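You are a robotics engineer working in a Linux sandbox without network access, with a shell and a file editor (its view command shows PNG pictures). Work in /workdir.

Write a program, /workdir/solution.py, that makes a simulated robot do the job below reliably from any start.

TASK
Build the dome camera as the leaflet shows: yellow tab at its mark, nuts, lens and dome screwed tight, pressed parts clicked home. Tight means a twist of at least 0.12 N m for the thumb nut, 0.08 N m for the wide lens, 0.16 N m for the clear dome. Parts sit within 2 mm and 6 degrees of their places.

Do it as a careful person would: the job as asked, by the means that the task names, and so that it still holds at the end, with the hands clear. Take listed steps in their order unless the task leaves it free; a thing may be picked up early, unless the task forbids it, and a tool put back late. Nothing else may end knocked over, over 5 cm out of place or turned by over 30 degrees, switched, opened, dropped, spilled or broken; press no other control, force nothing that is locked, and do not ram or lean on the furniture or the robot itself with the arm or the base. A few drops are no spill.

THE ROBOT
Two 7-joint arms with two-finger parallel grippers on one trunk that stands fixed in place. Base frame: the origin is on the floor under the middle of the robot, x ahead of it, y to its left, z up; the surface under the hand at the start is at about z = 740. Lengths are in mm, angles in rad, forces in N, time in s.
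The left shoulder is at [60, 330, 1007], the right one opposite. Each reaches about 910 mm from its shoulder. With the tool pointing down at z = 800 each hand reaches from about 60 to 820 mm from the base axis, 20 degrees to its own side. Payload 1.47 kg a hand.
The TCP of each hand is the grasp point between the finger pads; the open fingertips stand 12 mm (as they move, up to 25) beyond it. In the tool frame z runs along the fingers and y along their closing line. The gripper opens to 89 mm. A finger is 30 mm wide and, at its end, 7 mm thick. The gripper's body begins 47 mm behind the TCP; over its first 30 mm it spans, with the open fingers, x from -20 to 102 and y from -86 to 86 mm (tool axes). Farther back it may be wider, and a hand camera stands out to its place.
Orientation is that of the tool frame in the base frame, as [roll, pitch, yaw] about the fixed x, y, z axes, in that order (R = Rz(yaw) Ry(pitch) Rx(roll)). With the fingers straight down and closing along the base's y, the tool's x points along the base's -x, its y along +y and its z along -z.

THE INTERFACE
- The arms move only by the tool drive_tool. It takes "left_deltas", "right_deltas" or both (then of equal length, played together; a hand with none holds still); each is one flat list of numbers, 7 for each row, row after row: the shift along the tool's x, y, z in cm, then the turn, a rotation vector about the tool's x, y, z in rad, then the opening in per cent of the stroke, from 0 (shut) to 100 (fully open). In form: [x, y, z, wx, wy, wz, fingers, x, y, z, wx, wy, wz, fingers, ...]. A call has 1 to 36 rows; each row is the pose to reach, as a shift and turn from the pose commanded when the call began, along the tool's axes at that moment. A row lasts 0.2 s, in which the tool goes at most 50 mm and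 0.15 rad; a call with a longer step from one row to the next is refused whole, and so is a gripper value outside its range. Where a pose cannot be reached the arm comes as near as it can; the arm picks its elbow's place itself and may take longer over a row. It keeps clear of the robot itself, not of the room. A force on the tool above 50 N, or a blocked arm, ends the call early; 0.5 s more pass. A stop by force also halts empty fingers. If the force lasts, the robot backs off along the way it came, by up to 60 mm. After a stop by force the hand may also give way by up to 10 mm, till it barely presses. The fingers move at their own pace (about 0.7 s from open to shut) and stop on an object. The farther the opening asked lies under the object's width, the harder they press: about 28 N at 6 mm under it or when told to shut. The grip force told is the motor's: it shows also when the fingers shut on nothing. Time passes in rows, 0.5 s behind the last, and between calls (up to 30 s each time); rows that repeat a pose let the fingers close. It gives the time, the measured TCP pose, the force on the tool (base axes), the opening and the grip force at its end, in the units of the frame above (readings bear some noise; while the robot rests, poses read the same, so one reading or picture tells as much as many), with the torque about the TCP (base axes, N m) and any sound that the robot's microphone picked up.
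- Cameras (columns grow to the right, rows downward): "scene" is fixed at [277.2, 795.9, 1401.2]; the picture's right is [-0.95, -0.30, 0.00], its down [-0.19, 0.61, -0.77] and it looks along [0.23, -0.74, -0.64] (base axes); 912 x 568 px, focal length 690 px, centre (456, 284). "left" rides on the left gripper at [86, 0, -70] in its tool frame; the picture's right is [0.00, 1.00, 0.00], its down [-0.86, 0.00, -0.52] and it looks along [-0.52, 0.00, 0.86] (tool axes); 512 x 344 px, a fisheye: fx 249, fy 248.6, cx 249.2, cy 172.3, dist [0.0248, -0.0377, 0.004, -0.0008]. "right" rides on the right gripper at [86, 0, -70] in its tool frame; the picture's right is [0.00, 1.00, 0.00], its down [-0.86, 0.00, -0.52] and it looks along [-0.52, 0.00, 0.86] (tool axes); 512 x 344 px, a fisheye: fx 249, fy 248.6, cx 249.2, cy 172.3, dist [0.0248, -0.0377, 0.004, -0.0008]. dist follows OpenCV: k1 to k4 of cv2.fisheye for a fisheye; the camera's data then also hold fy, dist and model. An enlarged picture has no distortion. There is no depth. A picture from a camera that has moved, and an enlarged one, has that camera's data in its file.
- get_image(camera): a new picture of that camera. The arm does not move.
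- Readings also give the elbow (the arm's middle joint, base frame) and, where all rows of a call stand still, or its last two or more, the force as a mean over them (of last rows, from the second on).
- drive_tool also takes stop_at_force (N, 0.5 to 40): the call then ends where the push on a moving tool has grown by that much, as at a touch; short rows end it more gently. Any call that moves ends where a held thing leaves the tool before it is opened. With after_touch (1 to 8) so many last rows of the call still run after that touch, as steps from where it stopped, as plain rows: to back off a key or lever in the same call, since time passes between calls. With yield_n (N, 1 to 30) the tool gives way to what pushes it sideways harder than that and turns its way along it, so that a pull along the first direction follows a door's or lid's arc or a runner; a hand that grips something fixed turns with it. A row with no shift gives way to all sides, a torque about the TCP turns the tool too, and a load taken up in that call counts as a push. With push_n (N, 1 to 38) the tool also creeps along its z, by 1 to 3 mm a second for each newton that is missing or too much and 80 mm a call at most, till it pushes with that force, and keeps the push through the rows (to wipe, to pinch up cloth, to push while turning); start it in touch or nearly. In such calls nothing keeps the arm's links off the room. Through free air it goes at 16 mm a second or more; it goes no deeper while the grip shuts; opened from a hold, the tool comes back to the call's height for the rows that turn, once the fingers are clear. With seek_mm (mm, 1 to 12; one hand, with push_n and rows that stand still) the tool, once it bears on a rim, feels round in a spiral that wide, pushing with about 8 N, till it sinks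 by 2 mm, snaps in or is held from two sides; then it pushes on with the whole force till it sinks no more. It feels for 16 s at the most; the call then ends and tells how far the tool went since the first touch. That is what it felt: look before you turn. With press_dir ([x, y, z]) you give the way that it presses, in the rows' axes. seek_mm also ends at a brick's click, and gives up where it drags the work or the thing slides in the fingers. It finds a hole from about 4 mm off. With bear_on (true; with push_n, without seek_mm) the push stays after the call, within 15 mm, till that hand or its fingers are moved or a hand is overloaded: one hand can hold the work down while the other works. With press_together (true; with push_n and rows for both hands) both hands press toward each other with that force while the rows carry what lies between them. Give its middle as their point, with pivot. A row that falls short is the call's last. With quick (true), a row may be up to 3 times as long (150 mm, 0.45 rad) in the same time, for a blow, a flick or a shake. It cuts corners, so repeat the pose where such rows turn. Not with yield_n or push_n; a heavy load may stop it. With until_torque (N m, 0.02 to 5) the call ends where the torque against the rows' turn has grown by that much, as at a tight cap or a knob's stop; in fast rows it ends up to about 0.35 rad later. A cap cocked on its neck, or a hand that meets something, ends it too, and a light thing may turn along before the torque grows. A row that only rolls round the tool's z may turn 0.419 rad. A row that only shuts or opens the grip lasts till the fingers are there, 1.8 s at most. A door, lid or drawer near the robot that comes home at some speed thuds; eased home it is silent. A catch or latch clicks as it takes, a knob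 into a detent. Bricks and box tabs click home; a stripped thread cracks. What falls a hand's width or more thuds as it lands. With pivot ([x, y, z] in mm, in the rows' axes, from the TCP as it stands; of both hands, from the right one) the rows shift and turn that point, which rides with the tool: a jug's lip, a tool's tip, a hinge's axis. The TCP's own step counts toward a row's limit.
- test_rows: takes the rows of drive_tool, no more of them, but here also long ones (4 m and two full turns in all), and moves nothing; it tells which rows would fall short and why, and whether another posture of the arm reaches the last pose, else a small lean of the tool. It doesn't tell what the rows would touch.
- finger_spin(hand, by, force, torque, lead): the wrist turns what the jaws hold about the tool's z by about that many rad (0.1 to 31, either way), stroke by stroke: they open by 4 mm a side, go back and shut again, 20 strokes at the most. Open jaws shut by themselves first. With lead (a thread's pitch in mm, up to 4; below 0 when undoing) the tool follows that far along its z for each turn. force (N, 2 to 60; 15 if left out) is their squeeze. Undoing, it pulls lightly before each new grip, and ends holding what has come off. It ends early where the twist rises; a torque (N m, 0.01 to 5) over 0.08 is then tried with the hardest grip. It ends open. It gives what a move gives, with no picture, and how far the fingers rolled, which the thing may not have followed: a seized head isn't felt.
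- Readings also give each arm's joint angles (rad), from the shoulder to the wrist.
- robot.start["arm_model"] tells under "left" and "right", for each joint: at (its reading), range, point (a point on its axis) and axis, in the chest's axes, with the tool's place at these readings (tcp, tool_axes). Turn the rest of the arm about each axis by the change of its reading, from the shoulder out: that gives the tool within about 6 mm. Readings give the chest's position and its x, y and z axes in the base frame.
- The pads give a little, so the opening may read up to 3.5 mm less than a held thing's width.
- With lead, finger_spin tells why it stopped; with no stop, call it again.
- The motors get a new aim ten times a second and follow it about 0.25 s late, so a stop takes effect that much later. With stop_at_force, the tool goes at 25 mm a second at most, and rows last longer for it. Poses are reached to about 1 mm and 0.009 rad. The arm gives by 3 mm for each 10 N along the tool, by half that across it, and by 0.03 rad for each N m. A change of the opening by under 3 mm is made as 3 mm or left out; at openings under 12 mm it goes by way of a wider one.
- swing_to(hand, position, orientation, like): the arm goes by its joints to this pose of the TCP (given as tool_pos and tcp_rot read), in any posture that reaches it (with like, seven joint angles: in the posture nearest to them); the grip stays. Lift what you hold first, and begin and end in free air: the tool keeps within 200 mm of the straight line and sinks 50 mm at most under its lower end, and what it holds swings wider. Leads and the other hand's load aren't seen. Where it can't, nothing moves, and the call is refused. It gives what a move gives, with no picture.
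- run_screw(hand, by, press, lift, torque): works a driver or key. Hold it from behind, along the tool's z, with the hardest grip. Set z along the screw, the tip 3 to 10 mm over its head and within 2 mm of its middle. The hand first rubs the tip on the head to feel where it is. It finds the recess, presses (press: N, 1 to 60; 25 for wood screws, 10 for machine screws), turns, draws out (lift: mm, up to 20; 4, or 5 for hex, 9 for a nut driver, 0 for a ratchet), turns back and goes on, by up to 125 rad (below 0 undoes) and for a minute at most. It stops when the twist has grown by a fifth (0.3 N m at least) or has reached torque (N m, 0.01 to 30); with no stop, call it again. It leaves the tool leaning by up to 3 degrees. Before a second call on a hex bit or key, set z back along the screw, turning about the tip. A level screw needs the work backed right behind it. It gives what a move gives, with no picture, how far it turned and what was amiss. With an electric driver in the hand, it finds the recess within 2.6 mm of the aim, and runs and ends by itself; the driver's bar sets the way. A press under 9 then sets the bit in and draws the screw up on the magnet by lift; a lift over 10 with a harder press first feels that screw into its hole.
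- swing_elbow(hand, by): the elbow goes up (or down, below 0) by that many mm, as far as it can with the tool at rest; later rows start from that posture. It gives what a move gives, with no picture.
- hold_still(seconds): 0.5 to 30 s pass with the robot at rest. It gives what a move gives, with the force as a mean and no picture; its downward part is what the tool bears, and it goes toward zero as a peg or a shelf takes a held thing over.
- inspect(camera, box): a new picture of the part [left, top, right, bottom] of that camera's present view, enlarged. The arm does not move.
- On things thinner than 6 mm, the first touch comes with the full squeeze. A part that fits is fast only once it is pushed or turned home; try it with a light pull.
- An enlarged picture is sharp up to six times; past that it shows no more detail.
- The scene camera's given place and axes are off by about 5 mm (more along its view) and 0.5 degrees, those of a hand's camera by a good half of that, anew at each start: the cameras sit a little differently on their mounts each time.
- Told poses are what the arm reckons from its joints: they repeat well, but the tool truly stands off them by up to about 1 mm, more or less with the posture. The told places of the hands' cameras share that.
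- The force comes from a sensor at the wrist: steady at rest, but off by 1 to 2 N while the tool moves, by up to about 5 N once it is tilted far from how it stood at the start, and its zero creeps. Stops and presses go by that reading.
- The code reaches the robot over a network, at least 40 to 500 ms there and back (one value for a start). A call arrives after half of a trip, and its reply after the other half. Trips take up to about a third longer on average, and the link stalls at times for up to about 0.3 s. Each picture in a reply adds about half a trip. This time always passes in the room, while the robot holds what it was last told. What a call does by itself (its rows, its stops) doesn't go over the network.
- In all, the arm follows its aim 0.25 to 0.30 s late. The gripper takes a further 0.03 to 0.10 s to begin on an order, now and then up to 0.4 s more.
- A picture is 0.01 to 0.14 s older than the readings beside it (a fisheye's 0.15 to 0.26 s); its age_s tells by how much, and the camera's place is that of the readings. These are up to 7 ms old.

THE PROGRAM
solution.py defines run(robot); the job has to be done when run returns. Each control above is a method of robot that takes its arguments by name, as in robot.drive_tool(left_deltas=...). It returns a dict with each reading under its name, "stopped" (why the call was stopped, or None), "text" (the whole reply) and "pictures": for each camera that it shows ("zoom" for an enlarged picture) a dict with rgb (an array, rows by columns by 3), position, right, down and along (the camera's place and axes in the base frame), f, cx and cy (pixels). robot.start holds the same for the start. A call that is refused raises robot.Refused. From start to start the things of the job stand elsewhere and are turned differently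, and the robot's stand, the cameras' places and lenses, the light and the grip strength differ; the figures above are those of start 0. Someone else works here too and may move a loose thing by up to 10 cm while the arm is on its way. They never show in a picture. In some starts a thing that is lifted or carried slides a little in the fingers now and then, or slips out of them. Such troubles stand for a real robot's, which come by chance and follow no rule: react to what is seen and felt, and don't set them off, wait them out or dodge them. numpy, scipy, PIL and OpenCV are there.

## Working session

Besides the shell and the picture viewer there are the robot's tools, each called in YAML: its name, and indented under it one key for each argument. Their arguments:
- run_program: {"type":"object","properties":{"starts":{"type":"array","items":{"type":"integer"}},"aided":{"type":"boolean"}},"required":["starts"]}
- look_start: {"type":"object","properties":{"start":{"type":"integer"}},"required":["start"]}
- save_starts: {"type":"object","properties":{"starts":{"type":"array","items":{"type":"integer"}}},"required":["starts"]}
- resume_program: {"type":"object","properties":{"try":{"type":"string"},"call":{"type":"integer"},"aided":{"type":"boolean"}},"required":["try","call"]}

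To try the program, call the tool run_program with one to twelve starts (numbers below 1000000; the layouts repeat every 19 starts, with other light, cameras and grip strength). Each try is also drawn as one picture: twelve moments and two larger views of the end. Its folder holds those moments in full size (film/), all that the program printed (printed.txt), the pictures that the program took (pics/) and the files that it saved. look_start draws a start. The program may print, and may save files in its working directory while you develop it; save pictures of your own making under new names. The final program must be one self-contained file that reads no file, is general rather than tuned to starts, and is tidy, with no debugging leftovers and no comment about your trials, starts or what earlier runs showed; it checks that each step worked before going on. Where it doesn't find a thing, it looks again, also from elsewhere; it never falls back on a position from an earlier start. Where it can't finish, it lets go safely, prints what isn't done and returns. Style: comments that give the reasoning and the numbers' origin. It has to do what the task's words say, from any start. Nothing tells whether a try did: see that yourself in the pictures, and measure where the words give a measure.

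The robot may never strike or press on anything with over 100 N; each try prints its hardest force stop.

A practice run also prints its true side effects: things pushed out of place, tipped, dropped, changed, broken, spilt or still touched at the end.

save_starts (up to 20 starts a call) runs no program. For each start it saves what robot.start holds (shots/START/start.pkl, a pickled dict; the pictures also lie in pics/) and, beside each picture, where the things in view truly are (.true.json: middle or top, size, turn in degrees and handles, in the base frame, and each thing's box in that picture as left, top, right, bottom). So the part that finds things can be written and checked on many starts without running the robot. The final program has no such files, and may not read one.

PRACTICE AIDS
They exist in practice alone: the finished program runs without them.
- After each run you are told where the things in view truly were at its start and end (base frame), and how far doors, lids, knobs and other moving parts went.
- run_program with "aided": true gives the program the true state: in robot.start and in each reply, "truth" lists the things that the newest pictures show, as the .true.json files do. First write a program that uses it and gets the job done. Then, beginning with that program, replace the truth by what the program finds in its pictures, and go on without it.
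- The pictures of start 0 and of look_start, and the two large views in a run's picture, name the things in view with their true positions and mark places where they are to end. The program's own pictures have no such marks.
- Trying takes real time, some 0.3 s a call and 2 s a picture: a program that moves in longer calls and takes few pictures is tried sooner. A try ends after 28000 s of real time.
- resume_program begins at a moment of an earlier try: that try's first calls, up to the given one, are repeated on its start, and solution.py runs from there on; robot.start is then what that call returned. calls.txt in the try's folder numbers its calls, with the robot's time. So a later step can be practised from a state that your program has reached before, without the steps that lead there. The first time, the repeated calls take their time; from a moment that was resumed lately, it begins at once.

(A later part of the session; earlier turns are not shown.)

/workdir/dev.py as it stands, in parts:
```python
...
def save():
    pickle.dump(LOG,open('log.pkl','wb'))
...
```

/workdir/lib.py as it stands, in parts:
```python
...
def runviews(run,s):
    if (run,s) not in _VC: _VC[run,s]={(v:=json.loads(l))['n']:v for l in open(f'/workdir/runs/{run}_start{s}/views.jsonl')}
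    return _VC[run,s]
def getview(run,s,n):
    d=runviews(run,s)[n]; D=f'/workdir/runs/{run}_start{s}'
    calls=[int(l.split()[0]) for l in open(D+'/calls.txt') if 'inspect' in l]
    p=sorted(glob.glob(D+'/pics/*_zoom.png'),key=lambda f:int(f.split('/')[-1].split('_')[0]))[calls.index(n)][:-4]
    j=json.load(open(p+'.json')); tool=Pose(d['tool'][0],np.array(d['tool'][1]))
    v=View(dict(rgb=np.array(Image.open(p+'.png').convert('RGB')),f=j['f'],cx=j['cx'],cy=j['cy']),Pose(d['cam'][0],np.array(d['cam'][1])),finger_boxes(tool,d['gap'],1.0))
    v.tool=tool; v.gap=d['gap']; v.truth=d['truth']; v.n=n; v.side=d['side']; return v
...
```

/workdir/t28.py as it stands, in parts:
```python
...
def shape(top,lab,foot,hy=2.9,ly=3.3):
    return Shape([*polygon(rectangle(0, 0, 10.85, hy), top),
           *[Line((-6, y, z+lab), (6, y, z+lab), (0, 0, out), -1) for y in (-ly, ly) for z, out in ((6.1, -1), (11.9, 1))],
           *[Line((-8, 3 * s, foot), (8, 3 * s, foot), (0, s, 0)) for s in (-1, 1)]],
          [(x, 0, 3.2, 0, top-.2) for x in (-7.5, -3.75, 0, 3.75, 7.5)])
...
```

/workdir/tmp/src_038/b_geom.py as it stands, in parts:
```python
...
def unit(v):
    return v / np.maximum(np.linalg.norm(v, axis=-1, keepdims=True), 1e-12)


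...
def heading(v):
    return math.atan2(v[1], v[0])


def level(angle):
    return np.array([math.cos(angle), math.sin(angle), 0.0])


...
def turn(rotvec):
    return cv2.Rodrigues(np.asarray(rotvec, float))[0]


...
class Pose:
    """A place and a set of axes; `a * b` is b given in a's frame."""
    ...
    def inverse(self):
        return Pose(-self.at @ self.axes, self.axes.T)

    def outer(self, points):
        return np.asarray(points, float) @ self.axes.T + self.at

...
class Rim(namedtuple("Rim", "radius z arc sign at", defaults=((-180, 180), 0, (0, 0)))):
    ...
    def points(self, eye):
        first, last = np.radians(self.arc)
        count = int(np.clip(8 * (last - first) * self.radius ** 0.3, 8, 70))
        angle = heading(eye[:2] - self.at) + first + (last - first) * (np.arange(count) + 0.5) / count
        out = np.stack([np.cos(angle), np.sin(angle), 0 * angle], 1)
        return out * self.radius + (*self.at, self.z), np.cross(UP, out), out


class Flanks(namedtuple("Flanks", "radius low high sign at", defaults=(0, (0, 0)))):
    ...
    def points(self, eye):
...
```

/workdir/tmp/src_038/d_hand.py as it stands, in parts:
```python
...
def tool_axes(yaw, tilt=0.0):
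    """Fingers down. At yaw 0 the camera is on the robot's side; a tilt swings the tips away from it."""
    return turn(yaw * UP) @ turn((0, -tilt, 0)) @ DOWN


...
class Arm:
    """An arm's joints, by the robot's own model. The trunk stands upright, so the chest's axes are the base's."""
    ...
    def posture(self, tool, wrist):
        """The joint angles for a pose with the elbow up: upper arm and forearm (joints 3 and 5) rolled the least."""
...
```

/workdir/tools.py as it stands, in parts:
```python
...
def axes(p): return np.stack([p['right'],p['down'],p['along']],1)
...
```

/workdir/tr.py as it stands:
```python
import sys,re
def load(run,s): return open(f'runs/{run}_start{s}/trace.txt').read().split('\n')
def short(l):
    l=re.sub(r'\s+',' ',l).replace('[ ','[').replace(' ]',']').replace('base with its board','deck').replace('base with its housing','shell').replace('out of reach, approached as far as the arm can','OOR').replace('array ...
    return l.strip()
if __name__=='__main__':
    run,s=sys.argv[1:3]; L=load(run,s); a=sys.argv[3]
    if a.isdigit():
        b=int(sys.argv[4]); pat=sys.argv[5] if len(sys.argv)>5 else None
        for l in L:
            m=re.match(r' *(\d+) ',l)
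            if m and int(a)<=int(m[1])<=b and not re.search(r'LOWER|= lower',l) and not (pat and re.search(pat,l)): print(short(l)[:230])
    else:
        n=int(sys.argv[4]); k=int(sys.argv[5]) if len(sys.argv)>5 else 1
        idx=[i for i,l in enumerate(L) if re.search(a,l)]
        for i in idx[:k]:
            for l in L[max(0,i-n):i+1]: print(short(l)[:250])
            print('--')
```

```bash
cd /workdir && python3 tr.py 038 54 0 175 "\. [LR] |SWING" | cut -c1-200 | head -60
```

```text
0 0.0 SURVEY
12 15.0 CAL [85.77 -2.04 -73.2] sup 0.98
39 53.0 CAL [89.71 -0.82 -73.12] sup 0.98
55 76.4 LEARN 12 missing [] work ([590.1 , -86.04, 741.83]), -3.11) leaflet [((811.0), 0.16)] trays 2
55 76.4 nut[659. -0.]0.85 card[455. -23.]0.79 liner[603. -255.]0.73 nut[566. 224.]0.95 sleeve[453. 23.]0.72 capsule[549. 403.]0.83 nut[653. 195.]0.89 seal[429. -127.]0.83 microphone[711. 27.]0.78 lens
55 76.4 DO spacer sleeve@[0. 37.5 4.6] 0
55 76.4 PICK Plan(0.0 left base[590. -86. 742.] y-3.11 held[-16.44 -0. 34.75] lean0.00 -> ([560., -50., 740.]), 3.14))
58 112.1 FIT base view 58 [589.33 -86.71 740.38] yaw -178.2 lean 0.001 sup 0.92 n 431 moved [-0.76 -0.67 -1.45] -0.2 true-fit [0.67 0.71 -0.38] yaw 0.2
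58 112.1 CLOSE_ON left [574.79 -94.37 775.13] y-152.2 72.221
61 119.2 PUT_DOWN left [560. -50. 740.] y180.0
66 127.5 PICK Plan(20.6 right spacer sleeve[453. 23. 740.] y0.00 held[0. 0. 29.84] lean0.00 -> ([560. , -87.5, 747.]), -0.26))
73 141.6 FIT spacer sleeve view 73 [454.61 22.84 740.28] yaw 0.0 lean 0.000 sup 1.00 n 125 moved [1.18 -0.52 0.21] 0.0 true-fit [-0.61 -0.84 -0.28] yaw -110.0
73 141.6 CLOSE_ON right [454.61 22.84 770.12] y-180.0 13
78 150.3 FIT spacer sleeve view 78 [593.98 -96.57 776.1] yaw -14.8 lean 0.013 sup 0.97 n 91 moved [-0.05 0.1 0.22] 0.0 true-fit [-0.98 -0.43 -1.1] yaw -110.2
79 150.3 FIT base view 79 [561.09 -49.78 741.29] yaw -180.0 lean 0.001 sup 0.90 n 431 moved [1.09 0.22 1.29] 0.0 true-fit [-0.09 -0.22 -1.29] yaw -0.0
79 150.3 INSERT right spacer sleeve@[0. 37.5 4.6] [561.83 -87.56 777.59] y165.0
83 160.1 = insert True
85 162.8 FIND_FITTED right spacer sleeve@[0. 37.5 4.6]
87 164.4 FIT base view 87 [561.33 -49.27 741.48] yaw -179.7 lean 0.001 sup 0.91 n 431 moved [0.24 0.51 0.19] 0.2 true-fit [-0.33 -0.73 -1.48] yaw -0.3
88 164.4 FIT spacer sleeve view 88 [561.92 -86.79 745.74] yaw -179.7 lean 0.004 sup 0.83 n 125 moved [0.81 0.48 -0.15] 0.2 true-fit [-0.92 -0.21 -1.74] yaw 51.7
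88 164.4 = find_fitted [-0.41 0.03 -0.34] y0.0
88 164.4 DO spacer sleeve@[-29.55 -23.1 4.6] 0
88 164.4 PICK Plan(20.6 left spacer sleeve[607. 137. 748.] y1.57 held[0. 0. 29.84] lean0.00 -> ([590.77, -26.03, 748.48]), 1.31))
91 174.8 FIT spacer sleeve view 91 [608.9 136.44 747.95] yaw 90.0 lean 0.000 sup 0.94 n 125 moved [1.99 -0.64 -0.27] -0.0 true-fit [0.1 0.56 0.05] yaw -100.0
91 174.8 CLOSE_ON left [608.9 136.44 777.79] y-90.0 13
96 182.8 FIT spacer sleeve view 96 [599.9 8.39 778.02] yaw 75.5 lean 0.009 sup 1.00 n 98 moved [-0.06 0.02 -0.03] 0.0 true-fit [0.1 0.61 -0.02] yaw -99.5
97 182.8 FIT base view 97 [561.1 -49.29 739.9] yaw -179.8 lean 0.002 sup 0.95 n 431 moved [-0.23 -0.02 -1.57] -0.1 true-fit [-0.1 -0.71 0.1] yaw -0.2
97 182.8 INSERT left spacer sleeve@[-29.55 -23.1 4.6] [590.6 -26.31 777.19] y-104.8
102 194.3 = insert True
104 197.1 FIND_FITTED left spacer sleeve@[-29.55 -23.1 4.6]
106 198.7 FIT base view 106 [560.71 -49.34 740.19] yaw -179.7 lean 0.001 sup 0.93 n 431 moved [-0.39 -0.05 0.28] 0.2 true-fit [0.29 0.34 -0.19] yaw -0.3
107 198.7 FIT spacer sleeve view 107 [590.64 -25.69 743.97] yaw -179.7 lean 0.003 sup 0.84 n 125 moved [0.05 0.42 -0.54] 0.2 true-fit [0.36 -0.31 0.03] yaw 151.7
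107 198.7 = find_fitted [-0.52 -0.37 -0.82] y0.0
107 198.7 DO spacer sleeve@[29.55 -23.1 4.6] 0
107 198.7 PICK Plan(20.6 left spacer sleeve[703. 213. 748.] y1.57 held[0. 0. 29.84] lean0.00 -> ([531.02, -26.41, 747.19]), 1.05))
109 204.0 FIT spacer sleeve view 109 [703.54 213.76 747.91] yaw 90.0 lean 0.000 sup 0.96 n 125 moved [1.01 0.32 -0.34] 0.0 true-fit [0.46 0.24 0.09] yaw -117.0
109 204.0 CLOSE_ON left [703.54 213.76 777.75] y-90.0 13
114 212.7 FIT spacer sleeve view 114 [549. 3.48 775.53] yaw 60.3 lean 0.006 sup 1.00 n 94 moved [-0.16 -0.17 0.02] 0.0 true-fit [0. 0.52 0.47] yaw -116.3
115 212.7 FIT base view 115 [560.43 -49.17 739.45] yaw -179.9 lean 0.001 sup 0.84 n 431 moved [-0.28 0.16 -0.74] -0.2 true-fit [0.57 0.17 0.55] yaw -0.1
115 212.7 INSERT left spacer sleeve@[29.55 -23.1 4.6] [531.01 -25.94 777.42] y-119.9
118 221.5 = insert True
120 224.3 FIND_FITTED left spacer sleeve@[29.55 -23.1 4.6]
122 225.9 FIT base view 122 [557.52 -47.71 739.74] yaw 179.9 lean 0.001 sup 0.88 n 431 moved [-2.92 1.46 0.29] -0.2 true-fit [0.48 -0.29 0.26] yaw 0.1
123 225.9 FIT spacer sleeve view 123 [528.5 -24.36 743.93] yaw 179.9 lean 0.003 sup 0.87 n 125 moved [-2.32 1.78 -0.11] -0.2 true-fit [0.5 -0.64 0.07] yaw 128.1
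123 225.9 = find_fitted [-0.5 -0.21 -0.4] y0.0
123 225.9 DO board@[0 0 15] 0
123 225.9 PICK Plan(0.9 left board[507. 145. 748.] y-0.04 held[0. 0. 38.95] lean0.00 -> ([557.52, -47.71, 754.74]), 3.14))
126 242.0 FIT board view 126 [509.98 144. 747.66] yaw -2.4 lean 0.000 sup 0.43 n 425 moved [2.58 -1.24 -0.4] 0.1 true-fit [-1.98 2. 0.34] yaw -99.6
126 242.0 CLOSE_ON left [509.98 144. 786.61] y12.6 32
132 254.1 FIT board view 132 [603.73 -35.09 776.01] yaw -179.5 lean 0.014 sup 0.58 n 335 moved [0.28 0.12 0.05] 0.7 true-fit [1.27 0.09 -0.01] yaw -100.5
133 254.1 FIT base view 133 [558.04 -47.76 739.74] yaw -180.0 lean 0.000 sup 0.93 n 260 moved [0.52 -0.05 0.] 0.1 true-fit [-0.04 -0.24 0.26] yaw -0.0
133 254.1 INSERT left board@[0 0 15] [557.54 -47.94 793.83] y-165.7
```

```bash
cd /workdir && cat lib.py | head -70; ls runs/038_start54/pics | head -30; grep -A1 LEARN runs/038_start54/trace.txt | head -2 | cut -c1-600
```

```text
import glob, pickle, json
for _f in sorted(glob.glob('/workdir/src/[a-y]*.py')): exec(compile(open(_f).read(),_f,'exec'))
import tools as T
from tools import show, grid
from PIL import Image
def asview(p): return View(p,Pose(p['position'],T.axes(p)))
def draw(view,items,s=1.0,gamma=0.65):
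    im=cv2.resize((255*(view.rgb/255.)**gamma).astype(np.uint8),None,fx=s,fy=s,interpolation=cv2.INTER_CUBIC)
    cols=[(255,255,0),(0,255,255),(255,0,255),(0,255,0),(255,128,0),(255,255,255)]
    for it in items:
        m=outline(view,*it)
        for u,g in zip((m.pixels+0.5)*s-0.5,m.groups):
            cv2.circle(im,(int(u[0]*16),int(u[1]*16)),12,cols[g%6],-1,cv2.LINE_AA,4)
    return im
def resid(view,shape,pose,w=0.8):
    m=outline(view,shape,pose); sc=view.px_per_mm(pose.at)
    o,s=trace(view,m,w*sc)
    return ' '.join('%5.2f/%.2f'%(np.median(o[k])/sc,1.48*np.median(abs(o[k]-np.median(o[k])))/sc) if (k:=(m.groups==g)&(s>1.5)).sum()>3 else '     -    ' for g in range(len(shape.edges)))
def loadviews(run):
    out=[]
    for d in pickle.load(open(glob.glob('/workdir/runs/%s*/views.pkl'%run)[0],'rb')):
        tool=Pose(*d['tool'])
        v=View(dict(rgb=d['rgb'],f=d['f'],cx=d['c'][0],cy=d['c'][1]),Pose(*d['cam']),finger_boxes(tool,d['gap'],1.0)); v.tool=tool; v.gap=d['gap']; v.clock=d['clock']; v.tag=d.get('tag'); v.side=d['side']; out.append(v)
    return out
def aspic(v):
    A=v.camera.axes; return dict(rgb=v.rgb,f=v.f,cx=v.centre[0],cy=v.centre[1],position=v.camera.at,right=A[:,0],down=A[:,1],along=A[:,2])
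np.set_printoptions(precision=2, suppress=True, linewidth=170)
def survey_data():
    out={}
    for d in sorted(glob.glob('/workdir/runs/033_*')):
        out[int(d.split('start')[1])]=(loadviews(d.split('/')[-1]),pickle.load(open(d+'/truth.pkl','rb')))
    return out
_VC={}
def runviews(run,s):
    if (run,s) not in _VC: _VC[run,s]={(v:=json.loads(l))['n']:v for l in open(f'/workdir/runs/{run}_start{s}/views.jsonl')}
    return _VC[run,s]
def getview(run,s,n):
    d=runviews(run,s)[n]; D=f'/workdir/runs/{run}_start{s}'
    calls=[int(l.split()[0]) for l in open(D+'/calls.txt') if 'inspect' in l]
    p=sorted(glob.glob(D+'/pics/*_zoom.png'),key=lambda f:int(f.split('/')[-1].split('_')[0]))[calls.index(n)][:-4]
    j=json.load(open(p+'.json')); tool=Pose(d['tool'][0],np.array(d['tool'][1]))
    v=View(dict(rgb=np.array(Image.open(p+'.png').convert('RGB')),f=j['f'],cx=j['cx'],cy=j['cy']),Pose(d['cam'][0],np.array(d['cam'][1])),finger_boxes(tool,d['gap'],1.0))
    v.tool=tool; v.gap=d['gap']; v.truth=d['truth']; v.n=n; v.side=d['side']; return v
def truepose(v,name,near=None):
    c=[t for t in v.truth if t['name']==name and 'centre' in t]
    if not c: return None
    t=min(c,key=lambda t:apart(t['centre'],near)) if near is not None else c[0]
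    return Pose.upright((*t['centre'][:2],t['foot_top_z'][0]),math.radians(t['yaw']))
000_left.json
000_left.png
000_right.json
000_right.png
000_scene.json
000_scene.png
007_zoom.json
007_zoom.png
009_zoom.json
009_zoom.png
012_zoom.json
012_zoom.png
014_zoom.json
014_zoom.png
018_zoom.json
018_zoom.png
021_zoom.json
021_zoom.png
026_zoom.json
026_zoom.png
030_zoom.json
030_zoom.png
035_zoom.json
035_zoom.png
040_zoom.json
040_zoom.png
043_zoom.json
043_zoom.png
045_zoom.json
045_zoom.png
  55   76.4   LEARN 12 missing [] work (array([590.1 , -86.04, 741.83]), -3.11) leaflet [(np.float64(811.0), 0.16)] trays 2
  55   76.4      nut[659.  -0.]0.85 card[455. -23.]0.79 liner[ 603. -255.]0.73 nut[566. 224.]0.95 sleeve[453.  23.]0.72 capsule[549. 403.]0.83 nut[653. 195.]0.89 seal[ 429. -127.]0.83 microphone[711.  27.]0.78 lens[ 448. -349.]0.70 sleeve[607. 137.]0.63 housing[ 701. -368.]0.90 sleeve[703. 213.]0.69 ring[ 703. -112.]0.66 dome[ 735. -237.]0.65 board[507. 145.]0.41 module[713. 112.]0.29
```

```bash
cd /workdir && cat > t30.py <<'E'
from lib import *
import sys
run,s=sys.argv[1],int(sys.argv[2]); ns=[int(a) for a in sys.argv[3:]]
ims=[]
for n in ns:
    v=getview(run,s,n); im=(255*(v.rgb/255.)**0.8).astype(np.uint8); ims.append(cv2.resize(im,(560,int(560*im.shape[0]/im.shape[1]))))
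h=max(i.shape[0] for i in ims); ims=[np.pad(i,((0,h-i.shape[0]),(0,0),(0,0))) for i in ims]
Image.fromarray(np.concatenate(ims,1)).save('tmp/a.png')
E
python3 -c "
from lib import *
print(list(runviews('038',54))[:16])"; python3 t30.py 038 54 5 14 126
```

```text
[6, 15, 18, 22, 25, 29, 33, 42, 45, 49, 52, 55, 58, 73, 78, 79]Traceback (most recent call last):
  File "/workdir/t30.py", line 6, in <module>
    v=getview(run,s,n); im=(255*(v.rgb/255.)**0.8).astype(np.uint8); ims.append(cv2.resize(im,(560,int(560*im.shape[0]/im.shape[1]))))
  File "/workdir/lib.py", line 38, in getview
    d=runviews(run,s)[n]; D=f'/workdir/runs/{run}_start{s}'
      ~~~~~~~~~~~~~~~^^^
KeyError: 5
```

```bash
cd /workdir && python3 t30.py 038 54 6 18 126
```

```text
(no output)
```

View /workdir/tmp/a.png

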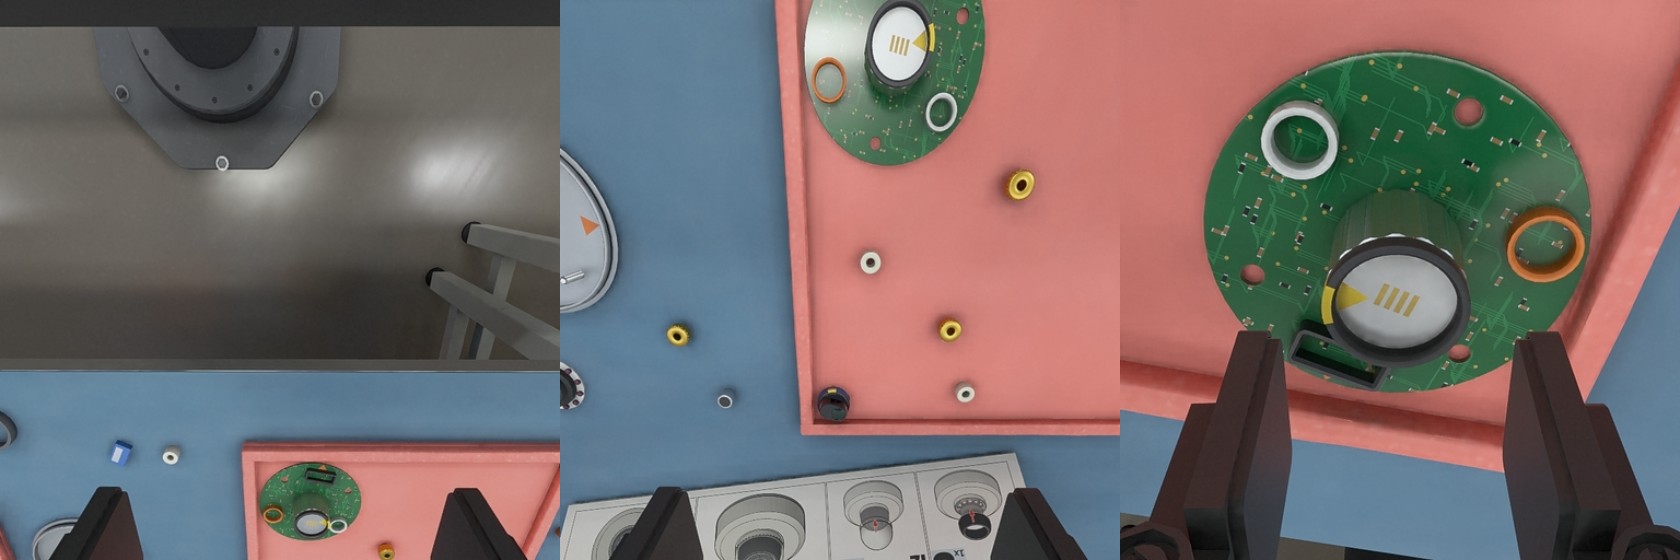

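```bash
cd /workdir && python3 tr.py 038 49 "TROUBLE find_load" 12 2 | cut -c1-190; python3 tr.py 038 49 "TROUBLE close_on" 12 1 | cut -c1-190;  python3 tr.py 038 50 "TROUBLE close_on" 12 1 | cut -c1-190
```

```text
163 349.4 . SWING left [0.55 0.3 -0.63 2.13 0.25 0.78 0.96] -> [-0.04 0.25 -0.02 2.14 0.01 0.76 1.14] want [-0.06 0.26 -0. 2.15 -0. 0.73 1.14] [0.2 -0.3 0.2]
164 350.5 . L 2 [548.3 360.2 827.5] y-1.94 l0.00 w1.14 s-0.01 g40.5/0 [-0.1 0.3 -0.8]
165 350.5 FIT board view 165 [549.47 360.56 747.93] yaw -156.3 lean 0.002 sup 0.92 n 399 moved [0.82 0.01 -1.69] -0.0 true-fit [-0.47 -0.56 0.07] yaw 0.3
165 350.5 CLOSE_ON left [549.47 360.56 786.88] y68.7 32
166 352.1 . L 2 [549.8 359.9 826.8] y-1.95 l0.00 w1.13 s-0.01 g40.5/0 [-0.1 0.2 -0.6]
166 352.1 LOWER [549.47 360.56 786.88] y68.7 5
167 354.6 . L 9 [549.6 361.2 786.9] y-1.95 l0.00 w1.12 s-0.01 g40.5/0 [-0.2 0.2 -0.4] stop_=4
167 354.6 = lower 0.019
168 355.7 . L 1 [549.9 360.9 787.1] y-1.94 l0.00 w1.12 s-0.01 g30.9/28 [-0.3 -0.1 -0.7]
169 361.4 . L 25 [539.2 122.7 818.3] y1.44 l0.00 w-1.10 s0.20 g30.9/28 [-0.2 0.2 -1.2]
170 363.8 . L 8 [539.4 124.1 815.6] y0.91 l0.00 w-1.57 s0.25 g30.9/28 [-0.2 0.1 -1.1]
171 363.8 FIT board view 171 [536.32 122.64 775.56] yaw 7.8 lean 0.011 sup 0.38 n 351 moved [-3.21 -1.69 -0.87] 0.5 true-fit [3.68 2.36 -4.56] yaw -0.8
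171 363.8 TROUBLE find_load the board has slid in the fingers
--
224 486.7 . R 12 [379.9 -380.4 979.8] y-1.49 l0.00 w-1.91 s-0.10 g88.8/0 [-0.2 0.2 0.1]
225 492.0 . L 21 [547.3 360.5 827.3] y-2.46 l0.01 w0.73 s0.11 g40.5/0 [-0.4 0.1 -0.6]
226 492.0 FIT board view 226 [550.32 359.99 747.76] yaw -156.1 lean 0.000 sup 0.91 n 432 moved [3.46 -0.33 -1.4] -0.4 true-fit [-0.32 0.01 0.24] yaw 0.1
226 492.0 CLOSE_ON left [550.32 359.99 786.71] y38.9 32
227 493.6 . L 2 [550.1 359.9 827.3] y-2.46 l0.00 w0.73 s0.11 g40.5/0 [-0.3 0. -0.6]
227 493.6 LOWER [550.32 359.99 786.71] y38.9 5
228 496.3 . L 10 [550.8 359.9 786.5] y-2.47 l0.01 w0.75 s0.13 g40.5/0 [-0.1 0.1 -0.4] stop_=4
228 496.3 = lower -0.215
229 497.4 . L 1 [550.8 359.9 786.4] y-2.47 l0.01 w0.75 s0.14 g30.9/28 [0. 0.1 -0.4]
230 503.2 . L 25 [553.6 105.3 817.9] y0.92 l0.00 w-1.39 s0.41 g30.9/28 [-0.3 0.1 -1.3]
231 505.5 . L 8 [553.2 104.7 814.7] y0.39 l0.00 w-1.87 s0.46 g30.9/27 [-0.3 0. -1.1]
232 505.5 FIT board view 232 [550.02 102.49 774.92] yaw 6.7 lean 0.008 sup 0.40 n 351 moved [-3.37 -2.3 -1.14] -0.2 true-fit [3.98 2.51 -3.92] yaw 1.3
232 505.5 TROUBLE find_load the board has slid in the fingers
--
73 150.5 = find_fitted [0.11 0.31 -1.04] y-0.0
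73 150.5 DO spacer sleeve@[-29.55 -23.1 4.6] 0
73 150.5 PICK Plan(20.6 left spacer sleeve[422. 130. 740.] y0.26 held[0. 0. 29.84] lean0.00 -> ([484.11, 59.65, 747.07]), 0.12))
74 159.0 . L 22 [423.1 129.5 827.2] y0.26 l0.00 w-2.33 s0.04 g20.7/0 [-0.6 0.1 -0.2]
75 160.7 . SWING left [-0.11 0.06 0.61 2.43 -0.05 0.66 -2.33] -> [0.42 0.05 0.08 2.43 -0.01 0.66 -2.37] want [0.5 0.05 0. 2.43 0. 0.66 -2.38] [0.7 -0.1 0.2]
76 160.7 FIT spacer sleeve view 76 [422.24 129.91 739.83] yaw 15.0 lean 0.000 sup 0.99 n 125 moved [0.05 -0.02 -0.22] 0.0 true-fit [0.76 0.09 0.17] yaw -36.0
76 160.7 CLOSE_ON left [422.24 129.91 769.67] y-165.0 13
77 162.1 . L 2 [421.8 130.2 827.] y0.26 l0.00 w-2.37 s0.00 g20.7/0 [-0.3 -0.1 -0.4]
77 162.1 LOWER [422.24 129.91 769.67] y-165.0 5
78 165.4 . L 13 [421.9 129.8 769.8] y0.26 l0.01 w-2.36 s0.01 g20.7/0 [-0.4 0.1 -0.3] stop_=4
78 165.4 = lower 0.129
79 166.5 . L 1 [421.8 129.8 769.8] y0.26 l0.01 w-2.36 s0.01 g0.0/23 [-0.4 0. -0.2]
79 166.5 TROUBLE close_on the fingers do not get round the part
--
86 172.9 PICK Plan(20.6 left spacer sleeve[468. -2. 740.] y0.00 held[0. 0. 29.84] lean0.00 -> ([619.82, 32.86, 746.98]), 0.28))
87 178.4 . L 8 [467.4 -2.6 826.4] y0.00 l0.00 w-2.25 s0.21 g21.1/0 [0.5 -0.1 -0.3]
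88 179.6 . L 2 [466.9 -2.6 835.4] y0.00 l0.00 w-2.26 s0.20 g21.1/0 [0.5 0.5 -0.4]
89 181.1 . SWING left [0.16 0.41 0.56 1.99 -0.29 0.83 -2.26] -> [0.69 0.35 -0.01 1.99 0.01 0.81 -2.46] want [0.68 0.36 0. 2. 0. 0.78 -2.46] [0.7 -0.1 0.3]
90 182.2 . L 2 [466.4 -2.2 825.8] y0.00 l0.00 w-2.46 s-0.00 g21.1/0 [0.2 0.1 -0.4]
91 182.2 FIT spacer sleeve view 91 [468.56 -0.77 739.79] yaw -0.0 lean 0.000 sup 0.99 n 125 moved [0.83 1.66 -0.38] -0.0 true-fit [0.44 -0.23 0.21] yaw -84.0
91 182.2 CLOSE_ON left [468.56 -0.77 769.63] y180.0 13
92 183.6 . L 2 [468.3 -1.2 826.2] y0.00 l0.00 w-2.46 s-0.00 g21.1/0 [0.4 0.2 -0.4]
92 183.6 LOWER [468.56 -0.77 769.63] y180.0 5
93 186.9 . L 13 [468.8 -0.8 769.8] y0.00 l0.00 w-2.46 s0.00 g21.1/0 [0.7 0.3 -0.5] stop_=4
93 186.9 = lower 0.170
94 188.1 . L 1 [468.8 -0.8 769.9] y0.00 l0.00 w-2.46 s0.00 g0.0/21 [0.6 0.3 -0.6]
94 188.1 TROUBLE close_on the fingers do not get round the part
--
```

```bash
cd /workdir && python3 tr.py 038 51 790 812 | cut -c1-250; python3 tr.py 038 48 945 980 | cut -c1-250
```

```text
790 1483.2 . L 6 [497.3 10.7 852.9] y0.71 l0.79 w-2.57 s-0.77 g0.0/22 [1.4 -1.5 1.9]
791 1488.6 . L 23 [380. 380.2 981.4] y2.50 l0.00 w-1.10 s-0.31 g0.0/22 [0.9 -1.5 1.5]
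792 1490.3 . L 5 [380.4 379.6 1148.8] y2.50 l0.00 w-1.07 s-0.27 g0.0/23 [0.7 -0.8 1.2]
793 1494.9 . SWING left [2.29 0.56 -2.68 1.96 0.24 1.69 -1.07] -> [-0.14 -0.48 -0.01 1.97 -0.01 1.65 -0.79] want [-0.15 -0.51 0. 2.48 -0. 1.18 -0.79] [-0.3 0.1 -0.1]
794 1496.5 . L 5 [380.2 379.2 981.6] y2.50 l0.00 w-0.78 s0.01 g0.0/22 [0.9 -1.2 1.1]
795 1498.2 . R 5 [538.6 -32.3 843.5] y2.20 l0.00 w1.47 s-0.02 g38.9/0 [0.3 0.8 0.]
796 1498.2 FIT deck view 796 [559.31 -62.26 740.6] yaw 99.6 lean 0.001 sup 0.66 n 536 moved [0.27 -1.66 0.11] 11.6 true-fit [-0.31 0.26 -0.6] yaw 0.4
797 1498.2 FIT wide lens view 797 [559.66 -62.21 793.37] yaw 99.6 lean 0.003 sup 0.89 n 170 moved [0.61 -1.61 -0.62] 11.6 true-fit [0.34 -0.79 0.63] yaw -163.6
797 1498.2 = find_fitted [-0.01 -0.35 -0.73] y-0.0
797 1498.2 DO light seal@[0 0 53] 4
797 1498.2 PICK Plan(63.6 right light seal[304. -345. 740.] y3.14 held[-19.25 17. 28.59] lean0.79 -> ([559.31, -62.26, 801.1]), -2.71))
798 1504.1 . R 17 [342.5 -271.1 847.9] y2.96 l0.63 w1.59 s1.20 g10.8/0 [1. 0.7 2.2] right hand OOR: row 12 (row 12: joint 4 at its end (1 is at the shoulder); short by 15.0 mm and 0
799 1505.1 . R 7 [343.3 -270.9 848.1] y2.96 l0.63 w1.59 s1.20 g10.8/0 [1. 0.8 2.6] right hand OOR: row 2 (row 2: joint 4 at its end (1 is at the shoulder); short by 24.0 mm and 0.0
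800 1506.0 . R 2 [343.3 -270.9 848.1] y2.96 l0.63 w1.59 s1.20 g10.8/0 [0.9 0.6 2.5] right hand OOR: row 1 (row 1: the arm would meet the robot's body; short by 17.0 mm and 0.0 rad)
801 1506.9 . SWING right [0.43 -0.74 -0.35 3.16 -1.46 0.4 1.59] -> [0.4 -0.73 -0.32 3.16 -1.45 0.38 1.58] want [0.03 -0.74 0.11 3.16 -1.07 0.13 1.35] [0.2 0.2 -0.1]
802 1508.0 . R 2 [343.4 -270.9 848.] y2.96 l0.63 w1.59 s1.20 g10.8/0 [0.8 0.7 2.5]
803 1509.0 . R 7 [343.4 -270.9 848.] y2.96 l0.63 w1.59 s1.20 g10.8/0 [0.9 0.8 2.5] right hand OOR: row 2 (row 2: joint 4 at its end (1 is at the shoulder); short by 26.0 mm and 0.0
804 1510.1 . R 7 [343.4 -270.9 848.] y2.96 l0.63 w1.59 s1.20 g10.8/0 [0.9 0.7 2.7] right hand OOR: row 2 (row 2: joint 4 at its end (1 is at the shoulder); short by 26.0 mm and 0.0
805 1511.0 . R 2 [343.2 -270.9 849.] y2.96 l0.63 w1.58 s1.19 g10.8/0 [1. 0.5 2.3] right hand OOR: row 1 (row 1: the arm would meet the robot's body; short by 16.0 mm and 0.0 rad)
806 1511.8 . SWING right [0.45 -0.75 -0.38 3.16 -1.46 0.42 1.58] -> [0.45 -0.75 -0.38 3.16 -1.46 0.42 1.58] want [0.03 -0.74 0.11 3.16 -1.08 0.12 1.36] [0.2 0.1 0.2]
807 1512.9 . R 2 [343.3 -270.9 848.1] y2.96 l0.63 w1.59 s1.21 g10.8/0 [0.9 0.5 2.7]
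807 1512.9 TROUBLE pick the right hand does not reach its place
807 1512.9 WITHDRAW
808 1514.0 . R 1 [343.3 -270.9 848.1] y2.96 l0.63 w1.59 s1.21 g18.7/0 [0.9 0.4 2.4]
809 1514.8 . R 5 [343.3 -270.9 848.1] y2.96 l0.63 w1.59 s1.21 g18.7/0 [1. 0.6 2.4] right hand OOR: row 1 (row 1: joint 4 at its end (1 is at the shoulder); short by 11.0 mm and 0.0
810 1515.7 . R 2 [342.8 -270.9 848.9] y2.96 l0.63 w1.58 s1.19 g18.7/0 [1.2 0.6 2.5] right hand OOR: row 1 (row 1: the arm would meet the robot's body; short by 16.0 mm and 0.0 rad)
811 1515.7 . REFUSED swing_to a move was refused: it found no way there; nothing moved
812 1516.8 . R 2 [343.3 -270.9 848.3] y2.96 l0.63 w1.59 s1.21 g18.7/0 [1.1 0.7 2.5]
945 1767.7 FIT deck view 945 [561.55 26.38 739.87] yaw 87.9 lean 0.000 sup 0.45 n 446 moved [0.11 -1.85 -0.18] 4.2 true-fit [1.45 0.62 0.13] yaw -1.9
946 1767.7 FIT wide lens view 946 [562.22 27.54 793.27] yaw 87.9 lean 0.005 sup 0.90 n 170 moved [0.78 -0.69 -0.29] 4.2 true-fit [0.78 -0.54 0.73] yaw 72.1
946 1767.7 = find_fitted [1.18 -0.63 -0.11] y0.0
946 1767.7 DO light seal@[0 0 53] 4
946 1767.7 PICK Plan(63.6 right light seal[305. -174. 740.] y-2.62 held[-19.25 -17. 28.59] lean0.79 -> ([561.55, 26.38, 800.37]), -2.65))
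947 1774.2 . R 21 [310.2 -188.4 846.2] y-2.64 l0.78 w2.22 s2.21 g10.8/0 [0.5 1.2 0.3] right hand OOR: row 18 (row 18: the arm would meet the robot's body; short by 5.0 mm and 0.017 ra
948 1775.2 . R 5 [310.9 -187.9 847.4] y-2.64 l0.78 w2.21 s2.20 g10.8/0 [0.4 0.9 0.3] right hand OOR: row 2 (row 2: the arm would meet the robot's body; short by 4.0 mm and 0.017 rad)
949 1776.7 . R 4 [310.2 -187.8 967.9] y-2.64 l0.78 w2.25 s2.24 g10.8/0 [0.4 1.3 -0.3]
950 1783.2 . SWING right [0.03 -0.86 0.08 2.82 -2.44 -0.54 2.25] -> [1.67 -1. -0.4 2.93 1.94 -0.96 -1.65] want [0.56 -0.41 0.01 3.16 0.07 -0.62 -0.] [-0.5 0.3 0.1]
951 1785.6 . R 4 [311.8 -188.3 847.4] y-2.64 l0.78 w-2.22 s-2.23 g10.8/0 [0.6 0.5 0.4]
952 1787.6 . R 5 [307.8 -192.4 827.2] y-2.62 l0.79 w-2.50 s-2.49 g10.8/0 [0.5 0.8 0.]
953 1788.5 . R 6 [308.1 -192.2 829.4] y-2.62 l0.79 w-2.49 s-2.48 g10.8/0 [0.8 1.2 0.] right hand OOR: row 1 (row 1: the arm would meet the robot's body; short by 40.0 mm and 0.0 rad)
954 1788.5 . REFUSED swing_to a move was refused: it found no way there; nothing moved
955 1789.7 . R 2 [308. -192.3 829.2] y-2.62 l0.79 w-2.49 s-2.48 g10.8/0 [0.3 1.2 0.2]
956 1789.7 FIT light seal view 956 [304.32 -171.9 739.99] yaw -150.0 lean 0.000 sup 0.40 n 70 moved [-0.99 2.29 0.03] 0.0 true-fit [0.68 -2.1 0.01] yaw -0.0
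956 1789.7 CLOSE_ON right [307.1 -189.92 773.82] y30.0 2.400
957 1791.1 . R 2 [306.7 -190.1 829.4] y-2.62 l0.79 w-2.48 s-2.47 g10.8/0 [0.6 1.1 0.1]
958 1794.4 . R 13 [307.3 -189. 774.2] y-2.61 l0.79 w-2.88 s-2.87 g10.8/0 [0.5 0.8 0.] stop_=4
959 1795.6 . R 3 [307.3 -189. 774.2] y-2.61 l0.79 w-2.88 s-2.87 g10.8/0 [0.3 0.9 0.1]
960 1796.9 . R 3 [307.3 -189. 774.2] y-2.61 l0.79 w-2.88 s-2.87 g10.8/0 [0.4 1. 0.1]
961 1798.2 . R 3 [307.3 -189. 774.2] y-2.61 l0.79 w-2.88 s-2.87 g10.8/0 [0.4 1. -0.1]
962 1799.5 . R 1 [307.3 -189. 774.2] y-2.61 l0.79 w-2.88 s-2.87 g2.9/24 [0.1 0.8 0.4]
963 1804.0 . R 19 [530.8 -10.4 852.7] y3.07 l0.79 w-1.73 s-2.39 g2.9/25 [0.4 1. 0.3]
964 1806.2 . R 8 [529.9 -9.7 853.] y-2.65 l0.79 w-1.96 s-2.07 g2.9/25 [0.4 0.8 -0.1]
965 1806.2 FIT light seal view 965 [528.96 9.33 818.82] yaw -152.1 lean 0.008 sup 0.76 n 82 moved [1.67 1.21 0.15] 0.0 true-fit [-0.96 -0.33 -0.82] yaw -7.9
965 1806.2 TROUBLE find_load the light seal has slid in the fingers
965 1806.2 WITHDRAW
965 1806.2 PUT_DOWN right [304.32 -171.9 739.99] y-150.0
966 1810.7 . R 19 [315.8 -181.6 853.] y-2.63 l0.78 w-2.17 s-2.18 g2.9/25 [0.1 1.1 0.1] right hand OOR: row 13 (row 13: the arm would meet the robot's body; short by 12.0 mm and 0.0 rad
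967 1813.0 . R 8 [308.3 -189.5 825.8] y-2.62 l0.79 w-2.50 s-2.49 g2.9/25 [0.6 0.8 -0.2] right hand OOR: row 6 (row 6: the arm would meet the robot's body; short by 11.0 mm and 0.0 rad)
968 1815.0 . R 5 [307.2 -190.1 803.9] y-2.62 l0.79 w-2.71 s-2.69 g2.9/25 [0.4 0.9 0.3]
969 1817.4 . R 8 [307.9 -189.6 778.3] y-2.62 l0.79 w-2.86 s-2.85 g2.9/25 [0.3 0.8 0.5] stop_=4
970 1818.6 . R 7 [307.8 -189.6 777.2] y-2.62 l0.79 w-2.87 s-2.86 g2.9/25 [0.6 0.8 0.2] stop_=4 right hand OOR: row 3 (row 3: the arm would meet the robot's body; short by 3.0 mm and 0.0 rad)
971 1819.9 . R 6 [307.8 -189.6 777.2] y-2.62 l0.79 w-2.87 s-2.86 g2.9/25 [0.5 1.2 0.] stop_=6 right hand OOR: row 3 (row 3: the arm would meet the robot's body; short by 4.0 mm and 0.0 rad)
972 1821.0 . R 1 [307.8 -189.6 777.2] y-2.62 l0.79 w-2.87 s-2.86 g10.1/0 [0.4 1. 0.3]
973 1822.9 . R 6 [307.8 -188.9 827.6] y-2.62 l0.79 w-2.57 s-2.56 g10.1/0 [0.3 0.9 -0.1]
974 1823.9 . R 1 [307.8 -188.8 827.6] y-2.62 l0.79 w-2.57 s-2.56 g18.0/0 [0.1 0.8 0.2]
975 1825.0 . R 5 [307.8 -188.8 827.6] y-2.62 l0.79 w-2.57 s-2.56 g18.0/0 [0.3 0.7 -0.1] right hand OOR: row 1 (row 1: the arm would meet the robot's body; short by 11.0 mm and 0.0 rad)
976 1825.8 . R 6 [308. -189. 830.3] y-2.62 l0.79 w-2.55 s-2.55 g18.0/0 [0.6 0.7 0.1] right hand OOR: row 1 (row 1: the arm would meet the robot's body; short by 41.0 mm and 0.0 rad)
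977 1825.8 . REFUSED swing_to a move was refused: it found no way there; nothing moved
978 1827.0 . R 2 [307.9 -189. 827.8] y-2.62 l0.79 w-2.56 s-2.56 g18.0/0 [0.6 0.7 0.3]
979 1832.5 . R 22 [379.7 -380. 979.6] y1.97 l0.01 w-2.01 s-3.03 g18.0/0 [0.4 0.5 0.]
980 1834.4 . R 8 [378.2 -380.6 1158.] y1.97 l0.01 w-2.04 s-3.05 g18.0/0 [0.6 0.5 0.1] right hand OOR: row 5 (row 5: joint 5, 6 at its end (1 is at the shoulder); short by 16.0 mm and
```

```bash
cd /workdir && cat > t31.py <<'E'
from lib import *
ST=pickle.load(open('shots/0/start.pkl','rb'))
A=Arm(ST['arm_model']['right'],ST['chest position'])
print(A.limits)
def wristpt(j):
    pose=Pose()
    for k,(point,axis,change) in enumerate(zip(A.points,A.axes,j-A.zero)):
        if k==5: return pose.outer(point)
        spin=turn(change*axis); pose=pose*Pose(point-spin@point,spin)
sh=A.points[0]; print(A.points)
for j4 in (0.3,1.0,2.0,2.5,2.8,3.0,3.16):
    j=np.array([0,0,0,j4,0,1,0.]); print(j4,np.linalg.norm(wristpt(j)-A.points[1]))
for at in ((304,-345,774),(305,-174,774),(325,-202,774),(380,-171,774),(430,-130,774),(480,-390,774),(560,-60,830)):
    at=np.array(at,float); az=heading(at-sh); o=[]
    for d in np.radians([0,30,60,90,120,180,-120,-90,-60,-30]):
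        tool=Pose(at,tool_axes(az+d+math.pi,-math.pi/4))
        j=A.posture(tool,0.0); m=tool.inverse()*A.tool(j)
        out,along=level(az),tool.axes[:,2]; w=tool.at-287*along-76*unit(out-(out@along)*along)
        o.append('%4d:%3d/%3d j4 %.1f j6 %4.1f%s'%(round(math.degrees(d)),np.linalg.norm(w-sh),np.linalg.norm(wristpt(j)-sh),j[3],j[5],'!' if np.linalg.norm(m.at)>2 else ' '))
    print(at); print('  ',*o[:5]); print('  ',*o[5:])
    tool=Pose(at,tool_axes(az+math.pi)); j=A.posture(tool,0); print('   upright',j,np.linalg.norm(wristpt(j)-sh))
E
python3 t31.py; grep -h "PICK.*seal" runs/038_start*/trace.txt | cut -c14-170
```

```text
[[-3.05 -2.02 -3.05 -0.05 -3.05 -1.66 -3.05]
 [ 3.05  2.06  3.05  3.16  3.05  3.11  3.05]]
[[  60.  -330.  1007. ]
 [  60.  -330.  1007. ]
 [  29.3 -358.5 1297. ]
 [  74.7 -333.2 1304.3]
 [ 380.3 -160.4 1295.4]
 [ 380.3 -160.4 1295.4]
 [ 446.3 -122.6 1198.4]]
0.3 648.0620400354643
1.0 620.0705561756486
2.0 453.65779887750983
2.5 326.1305017482053
2.8 240.30403264264493
3.0 181.01716611851396
3.16 133.74896213202345
[ 304. -345.  774.]
      0: 84/134 j4 3.2 j6  0.1!   30:108/134 j4 3.2 j6  1.0!   60:180/182 j4 3.0 j6  0.8    90:265/251 j4 2.8 j6  1.0   120:336/310 j4 2.6 j6  1.1 
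    180:394/365 j4 2.4 j6  1.3  -120:336/310 j4 2.6 j6  1.1   -90:265/251 j4 2.8 j6  1.0   -60:180/182 j4 3.0 j6  0.8   -30:108/134 j4 3.2 j6  1.0!
   upright [-0.06 -0.32  0.    3.04 -0.    0.42  0.  ] 168.97680062536296
[ 305. -174.  774.]
      0: 90/134 j4 3.2 j6  0.5!   30:120/142 j4 3.1 j6 -0.7    60:203/221 j4 2.9 j6  0.8    90:296/289 j4 2.6 j6  1.0   120:374/352 j4 2.4 j6  1.2 
    180:440/411 j4 2.2 j6  1.3  -120:374/352 j4 2.4 j6  1.2   -90:296/289 j4 2.6 j6  1.0   -60:203/221 j4 2.9 j6  0.8   -30:120/141 j4 3.1 j6 -0.7 
   upright [ 0.57 -0.15  0.    2.89 -0.    0.41  0.  ] 214.84444970701543
[ 325. -202.  774.]
      0: 91/134 j4 3.2 j6  0.5!   30:122/146 j4 3.1 j6 -0.8    60:205/224 j4 2.9 j6  0.8    90:299/292 j4 2.6 j6  1.0   120:378/355 j4 2.4 j6  1.2 
    180:444/415 j4 2.2 j6  1.3  -120:378/355 j4 2.4 j6  1.2   -90:299/292 j4 2.6 j6  1.0   -60:205/224 j4 2.9 j6  0.8   -30:122/146 j4 3.1 j6 -0.8 
   upright [ 0.45 -0.14  0.    2.87 -0.    0.41  0.  ] 218.68103202870125
[ 380. -171.  774.]
      0:130/171 j4 3.0 j6 -1.2    30:162/275 j4 2.7 j6 -1.7!   60:248/278 j4 2.7 j6  0.8    90:348/346 j4 2.4 j6  1.0   120:433/413 j4 2.2 j6  1.2 
    180:507/478 j4 1.9 j6  1.5  -120:433/413 j4 2.2 j6  1.2   -90:348/346 j4 2.4 j6  1.0   -60:248/278 j4 2.7 j6  0.8   -30:162/275 j4 2.7 j6 -1.7!
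   upright [ 0.46  0.04 -0.    2.66 -0.    0.44  0.  ] 281.61373831786904
[ 430. -130.  774.]
      0:184/222 j4 2.9 j6 -1.0    30:213/337 j4 2.5 j6 -1.7!   60:298/332 j4 2.5 j6  0.8    90:401/401 j4 2.2 j6  1.0   120:490/472 j4 1.9 j6  1.3 
    180:570/541 j4 1.6 j6  1.6  -120:490/471 j4 1.9 j6  1.3   -90:401/401 j4 2.2 j6  1.0   -60:298/332 j4 2.5 j6  0.8   -30:213/337 j4 2.5 j6 -1.7!
   upright [ 0.5   0.21 -0.    2.43 -0.    0.5   0.  ] 344.82140362450536
[ 480. -390.  774.]
      0:187/225 j4 2.8 j6 -1.0    30:217/300 j4 2.6 j6  0.5    60:301/335 j4 2.5 j6  0.8    90:404/404 j4 2.2 j6  1.0   120:494/475 j4 1.9 j6  1.3 
    180:573/545 j4 1.6 j6  1.6  -120:494/475 j4 1.9 j6  1.3   -90:404/404 j4 2.2 j6  1.0   -60:301/335 j4 2.5 j6  0.8   -30:217/300 j4 2.6 j6  0.5 
   upright [-0.14  0.21 -0.    2.42 -0.    0.51  0.  ] 348.4877328692027
[560. -60. 830.]
      0:312/344 j4 2.4 j6 -0.5    30:342/413 j4 2.2 j6  0.4    60:426/451 j4 2.0 j6  0.8    90:533/529 j4 1.6 j6  1.2   120:630/609 j4 1.1 j6  1.7 
    180:721/648 j4 0.4 j6  2.2! -120:630/609 j4 1.1 j6  1.7   -90:533/529 j4 1.6 j6  1.2   -60:426/451 j4 2.0 j6  0.8   -30:342/413 j4 2.2 j6  0.4 
   upright [ 0.5   0.48 -0.    1.8  -0.    0.86  0.  ] 497.1212377233114
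 PICK Plan(63.6 right light seal[ 324. -478.  740.] y2.62 held[-19.25 -17.    28.59] lean0.79 -> (array([ 516.6 , -103.89,  800.98]), -2.86))
 PICK Plan(63.3 right light seal[ 324. -478.  740.] y2.62 held[-19.25 -17.    28.59] lean0.79 -> (array([ 517.56, -104.88,  801.87]), -2.7))
 PICK Plan(63.6 right light seal[ 305. -174.  740.] y-2.62 held[-19.25 -17.    28.59] lean0.79 -> (array([561.55,  26.38, 800.37]), -2.65))
 PICK Plan(63.2 right light seal[ 306. -171.  740.] y-2.62 held[-19.25 -17.    28.59] lean0.79 -> (array([562.7 ,  27.95, 800.36]), -2.54))
 PICK Plan(63.7 right light seal[ 306. -171.  740.] y-2.62 held[-19.25  17.    28.59] lean0.79 -> (array([562.82,  27.83, 800.2 ]), -2.47))
 PICK Plan(63.6 right light seal[ 325. -201.  740.] y-2.62 held[-19.25  17.    28.59] lean0.79 -> (array([506.14,  84.79, 800.62]), -2.45))
 PICK Plan(69.9 right light seal[ 325. -201.  740.] y-2.09 held[-19.25  17.    28.59] lean0.79 -> (array([504.58,  86.19, 802.1 ]), -2.42))
 PICK Plan(63.7 right light seal[ 544. -425.  748.] y2.88 held[-19.25  17.    28.59] lean0.79 -> (array([581.56,  24.14, 800.69]), -2.59))
 PICK Plan(63.6 right light seal[ 304. -345.  740.] y3.14 held[-19.25  17.    28.59] lean0.79 -> (array([559.31, -62.26, 801.1 ]), -2.71))
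 PICK Plan(63.8 right light seal[ 304. -345.  740.] y2.88 held[-19.25 -17.    28.59] lean0.79 -> (array([559.49, -63.23, 800.91]), -2.71))
 PICK Plan(66.8 right light seal[ 304. -345.  740.] y-2.88 held[-19.25 -17.    28.59] lean0.79 -> (array([560.29, -63.55, 801.09]), -2.66))
 PICK Plan(63.6 right light seal[ 481. -390.  748.] y3.14 held[-19.25  17.    28.59] lean0.79 -> (array([606.07,   3.19, 801.72]), -2.58))
 PICK Plan(63.3 right light seal[ 379. -171.  740.] y-2.62 held[-19.25 -17.    28.59] lean0.79 -> (array([543.76, -46.2 , 800.59]), -2.66))
```

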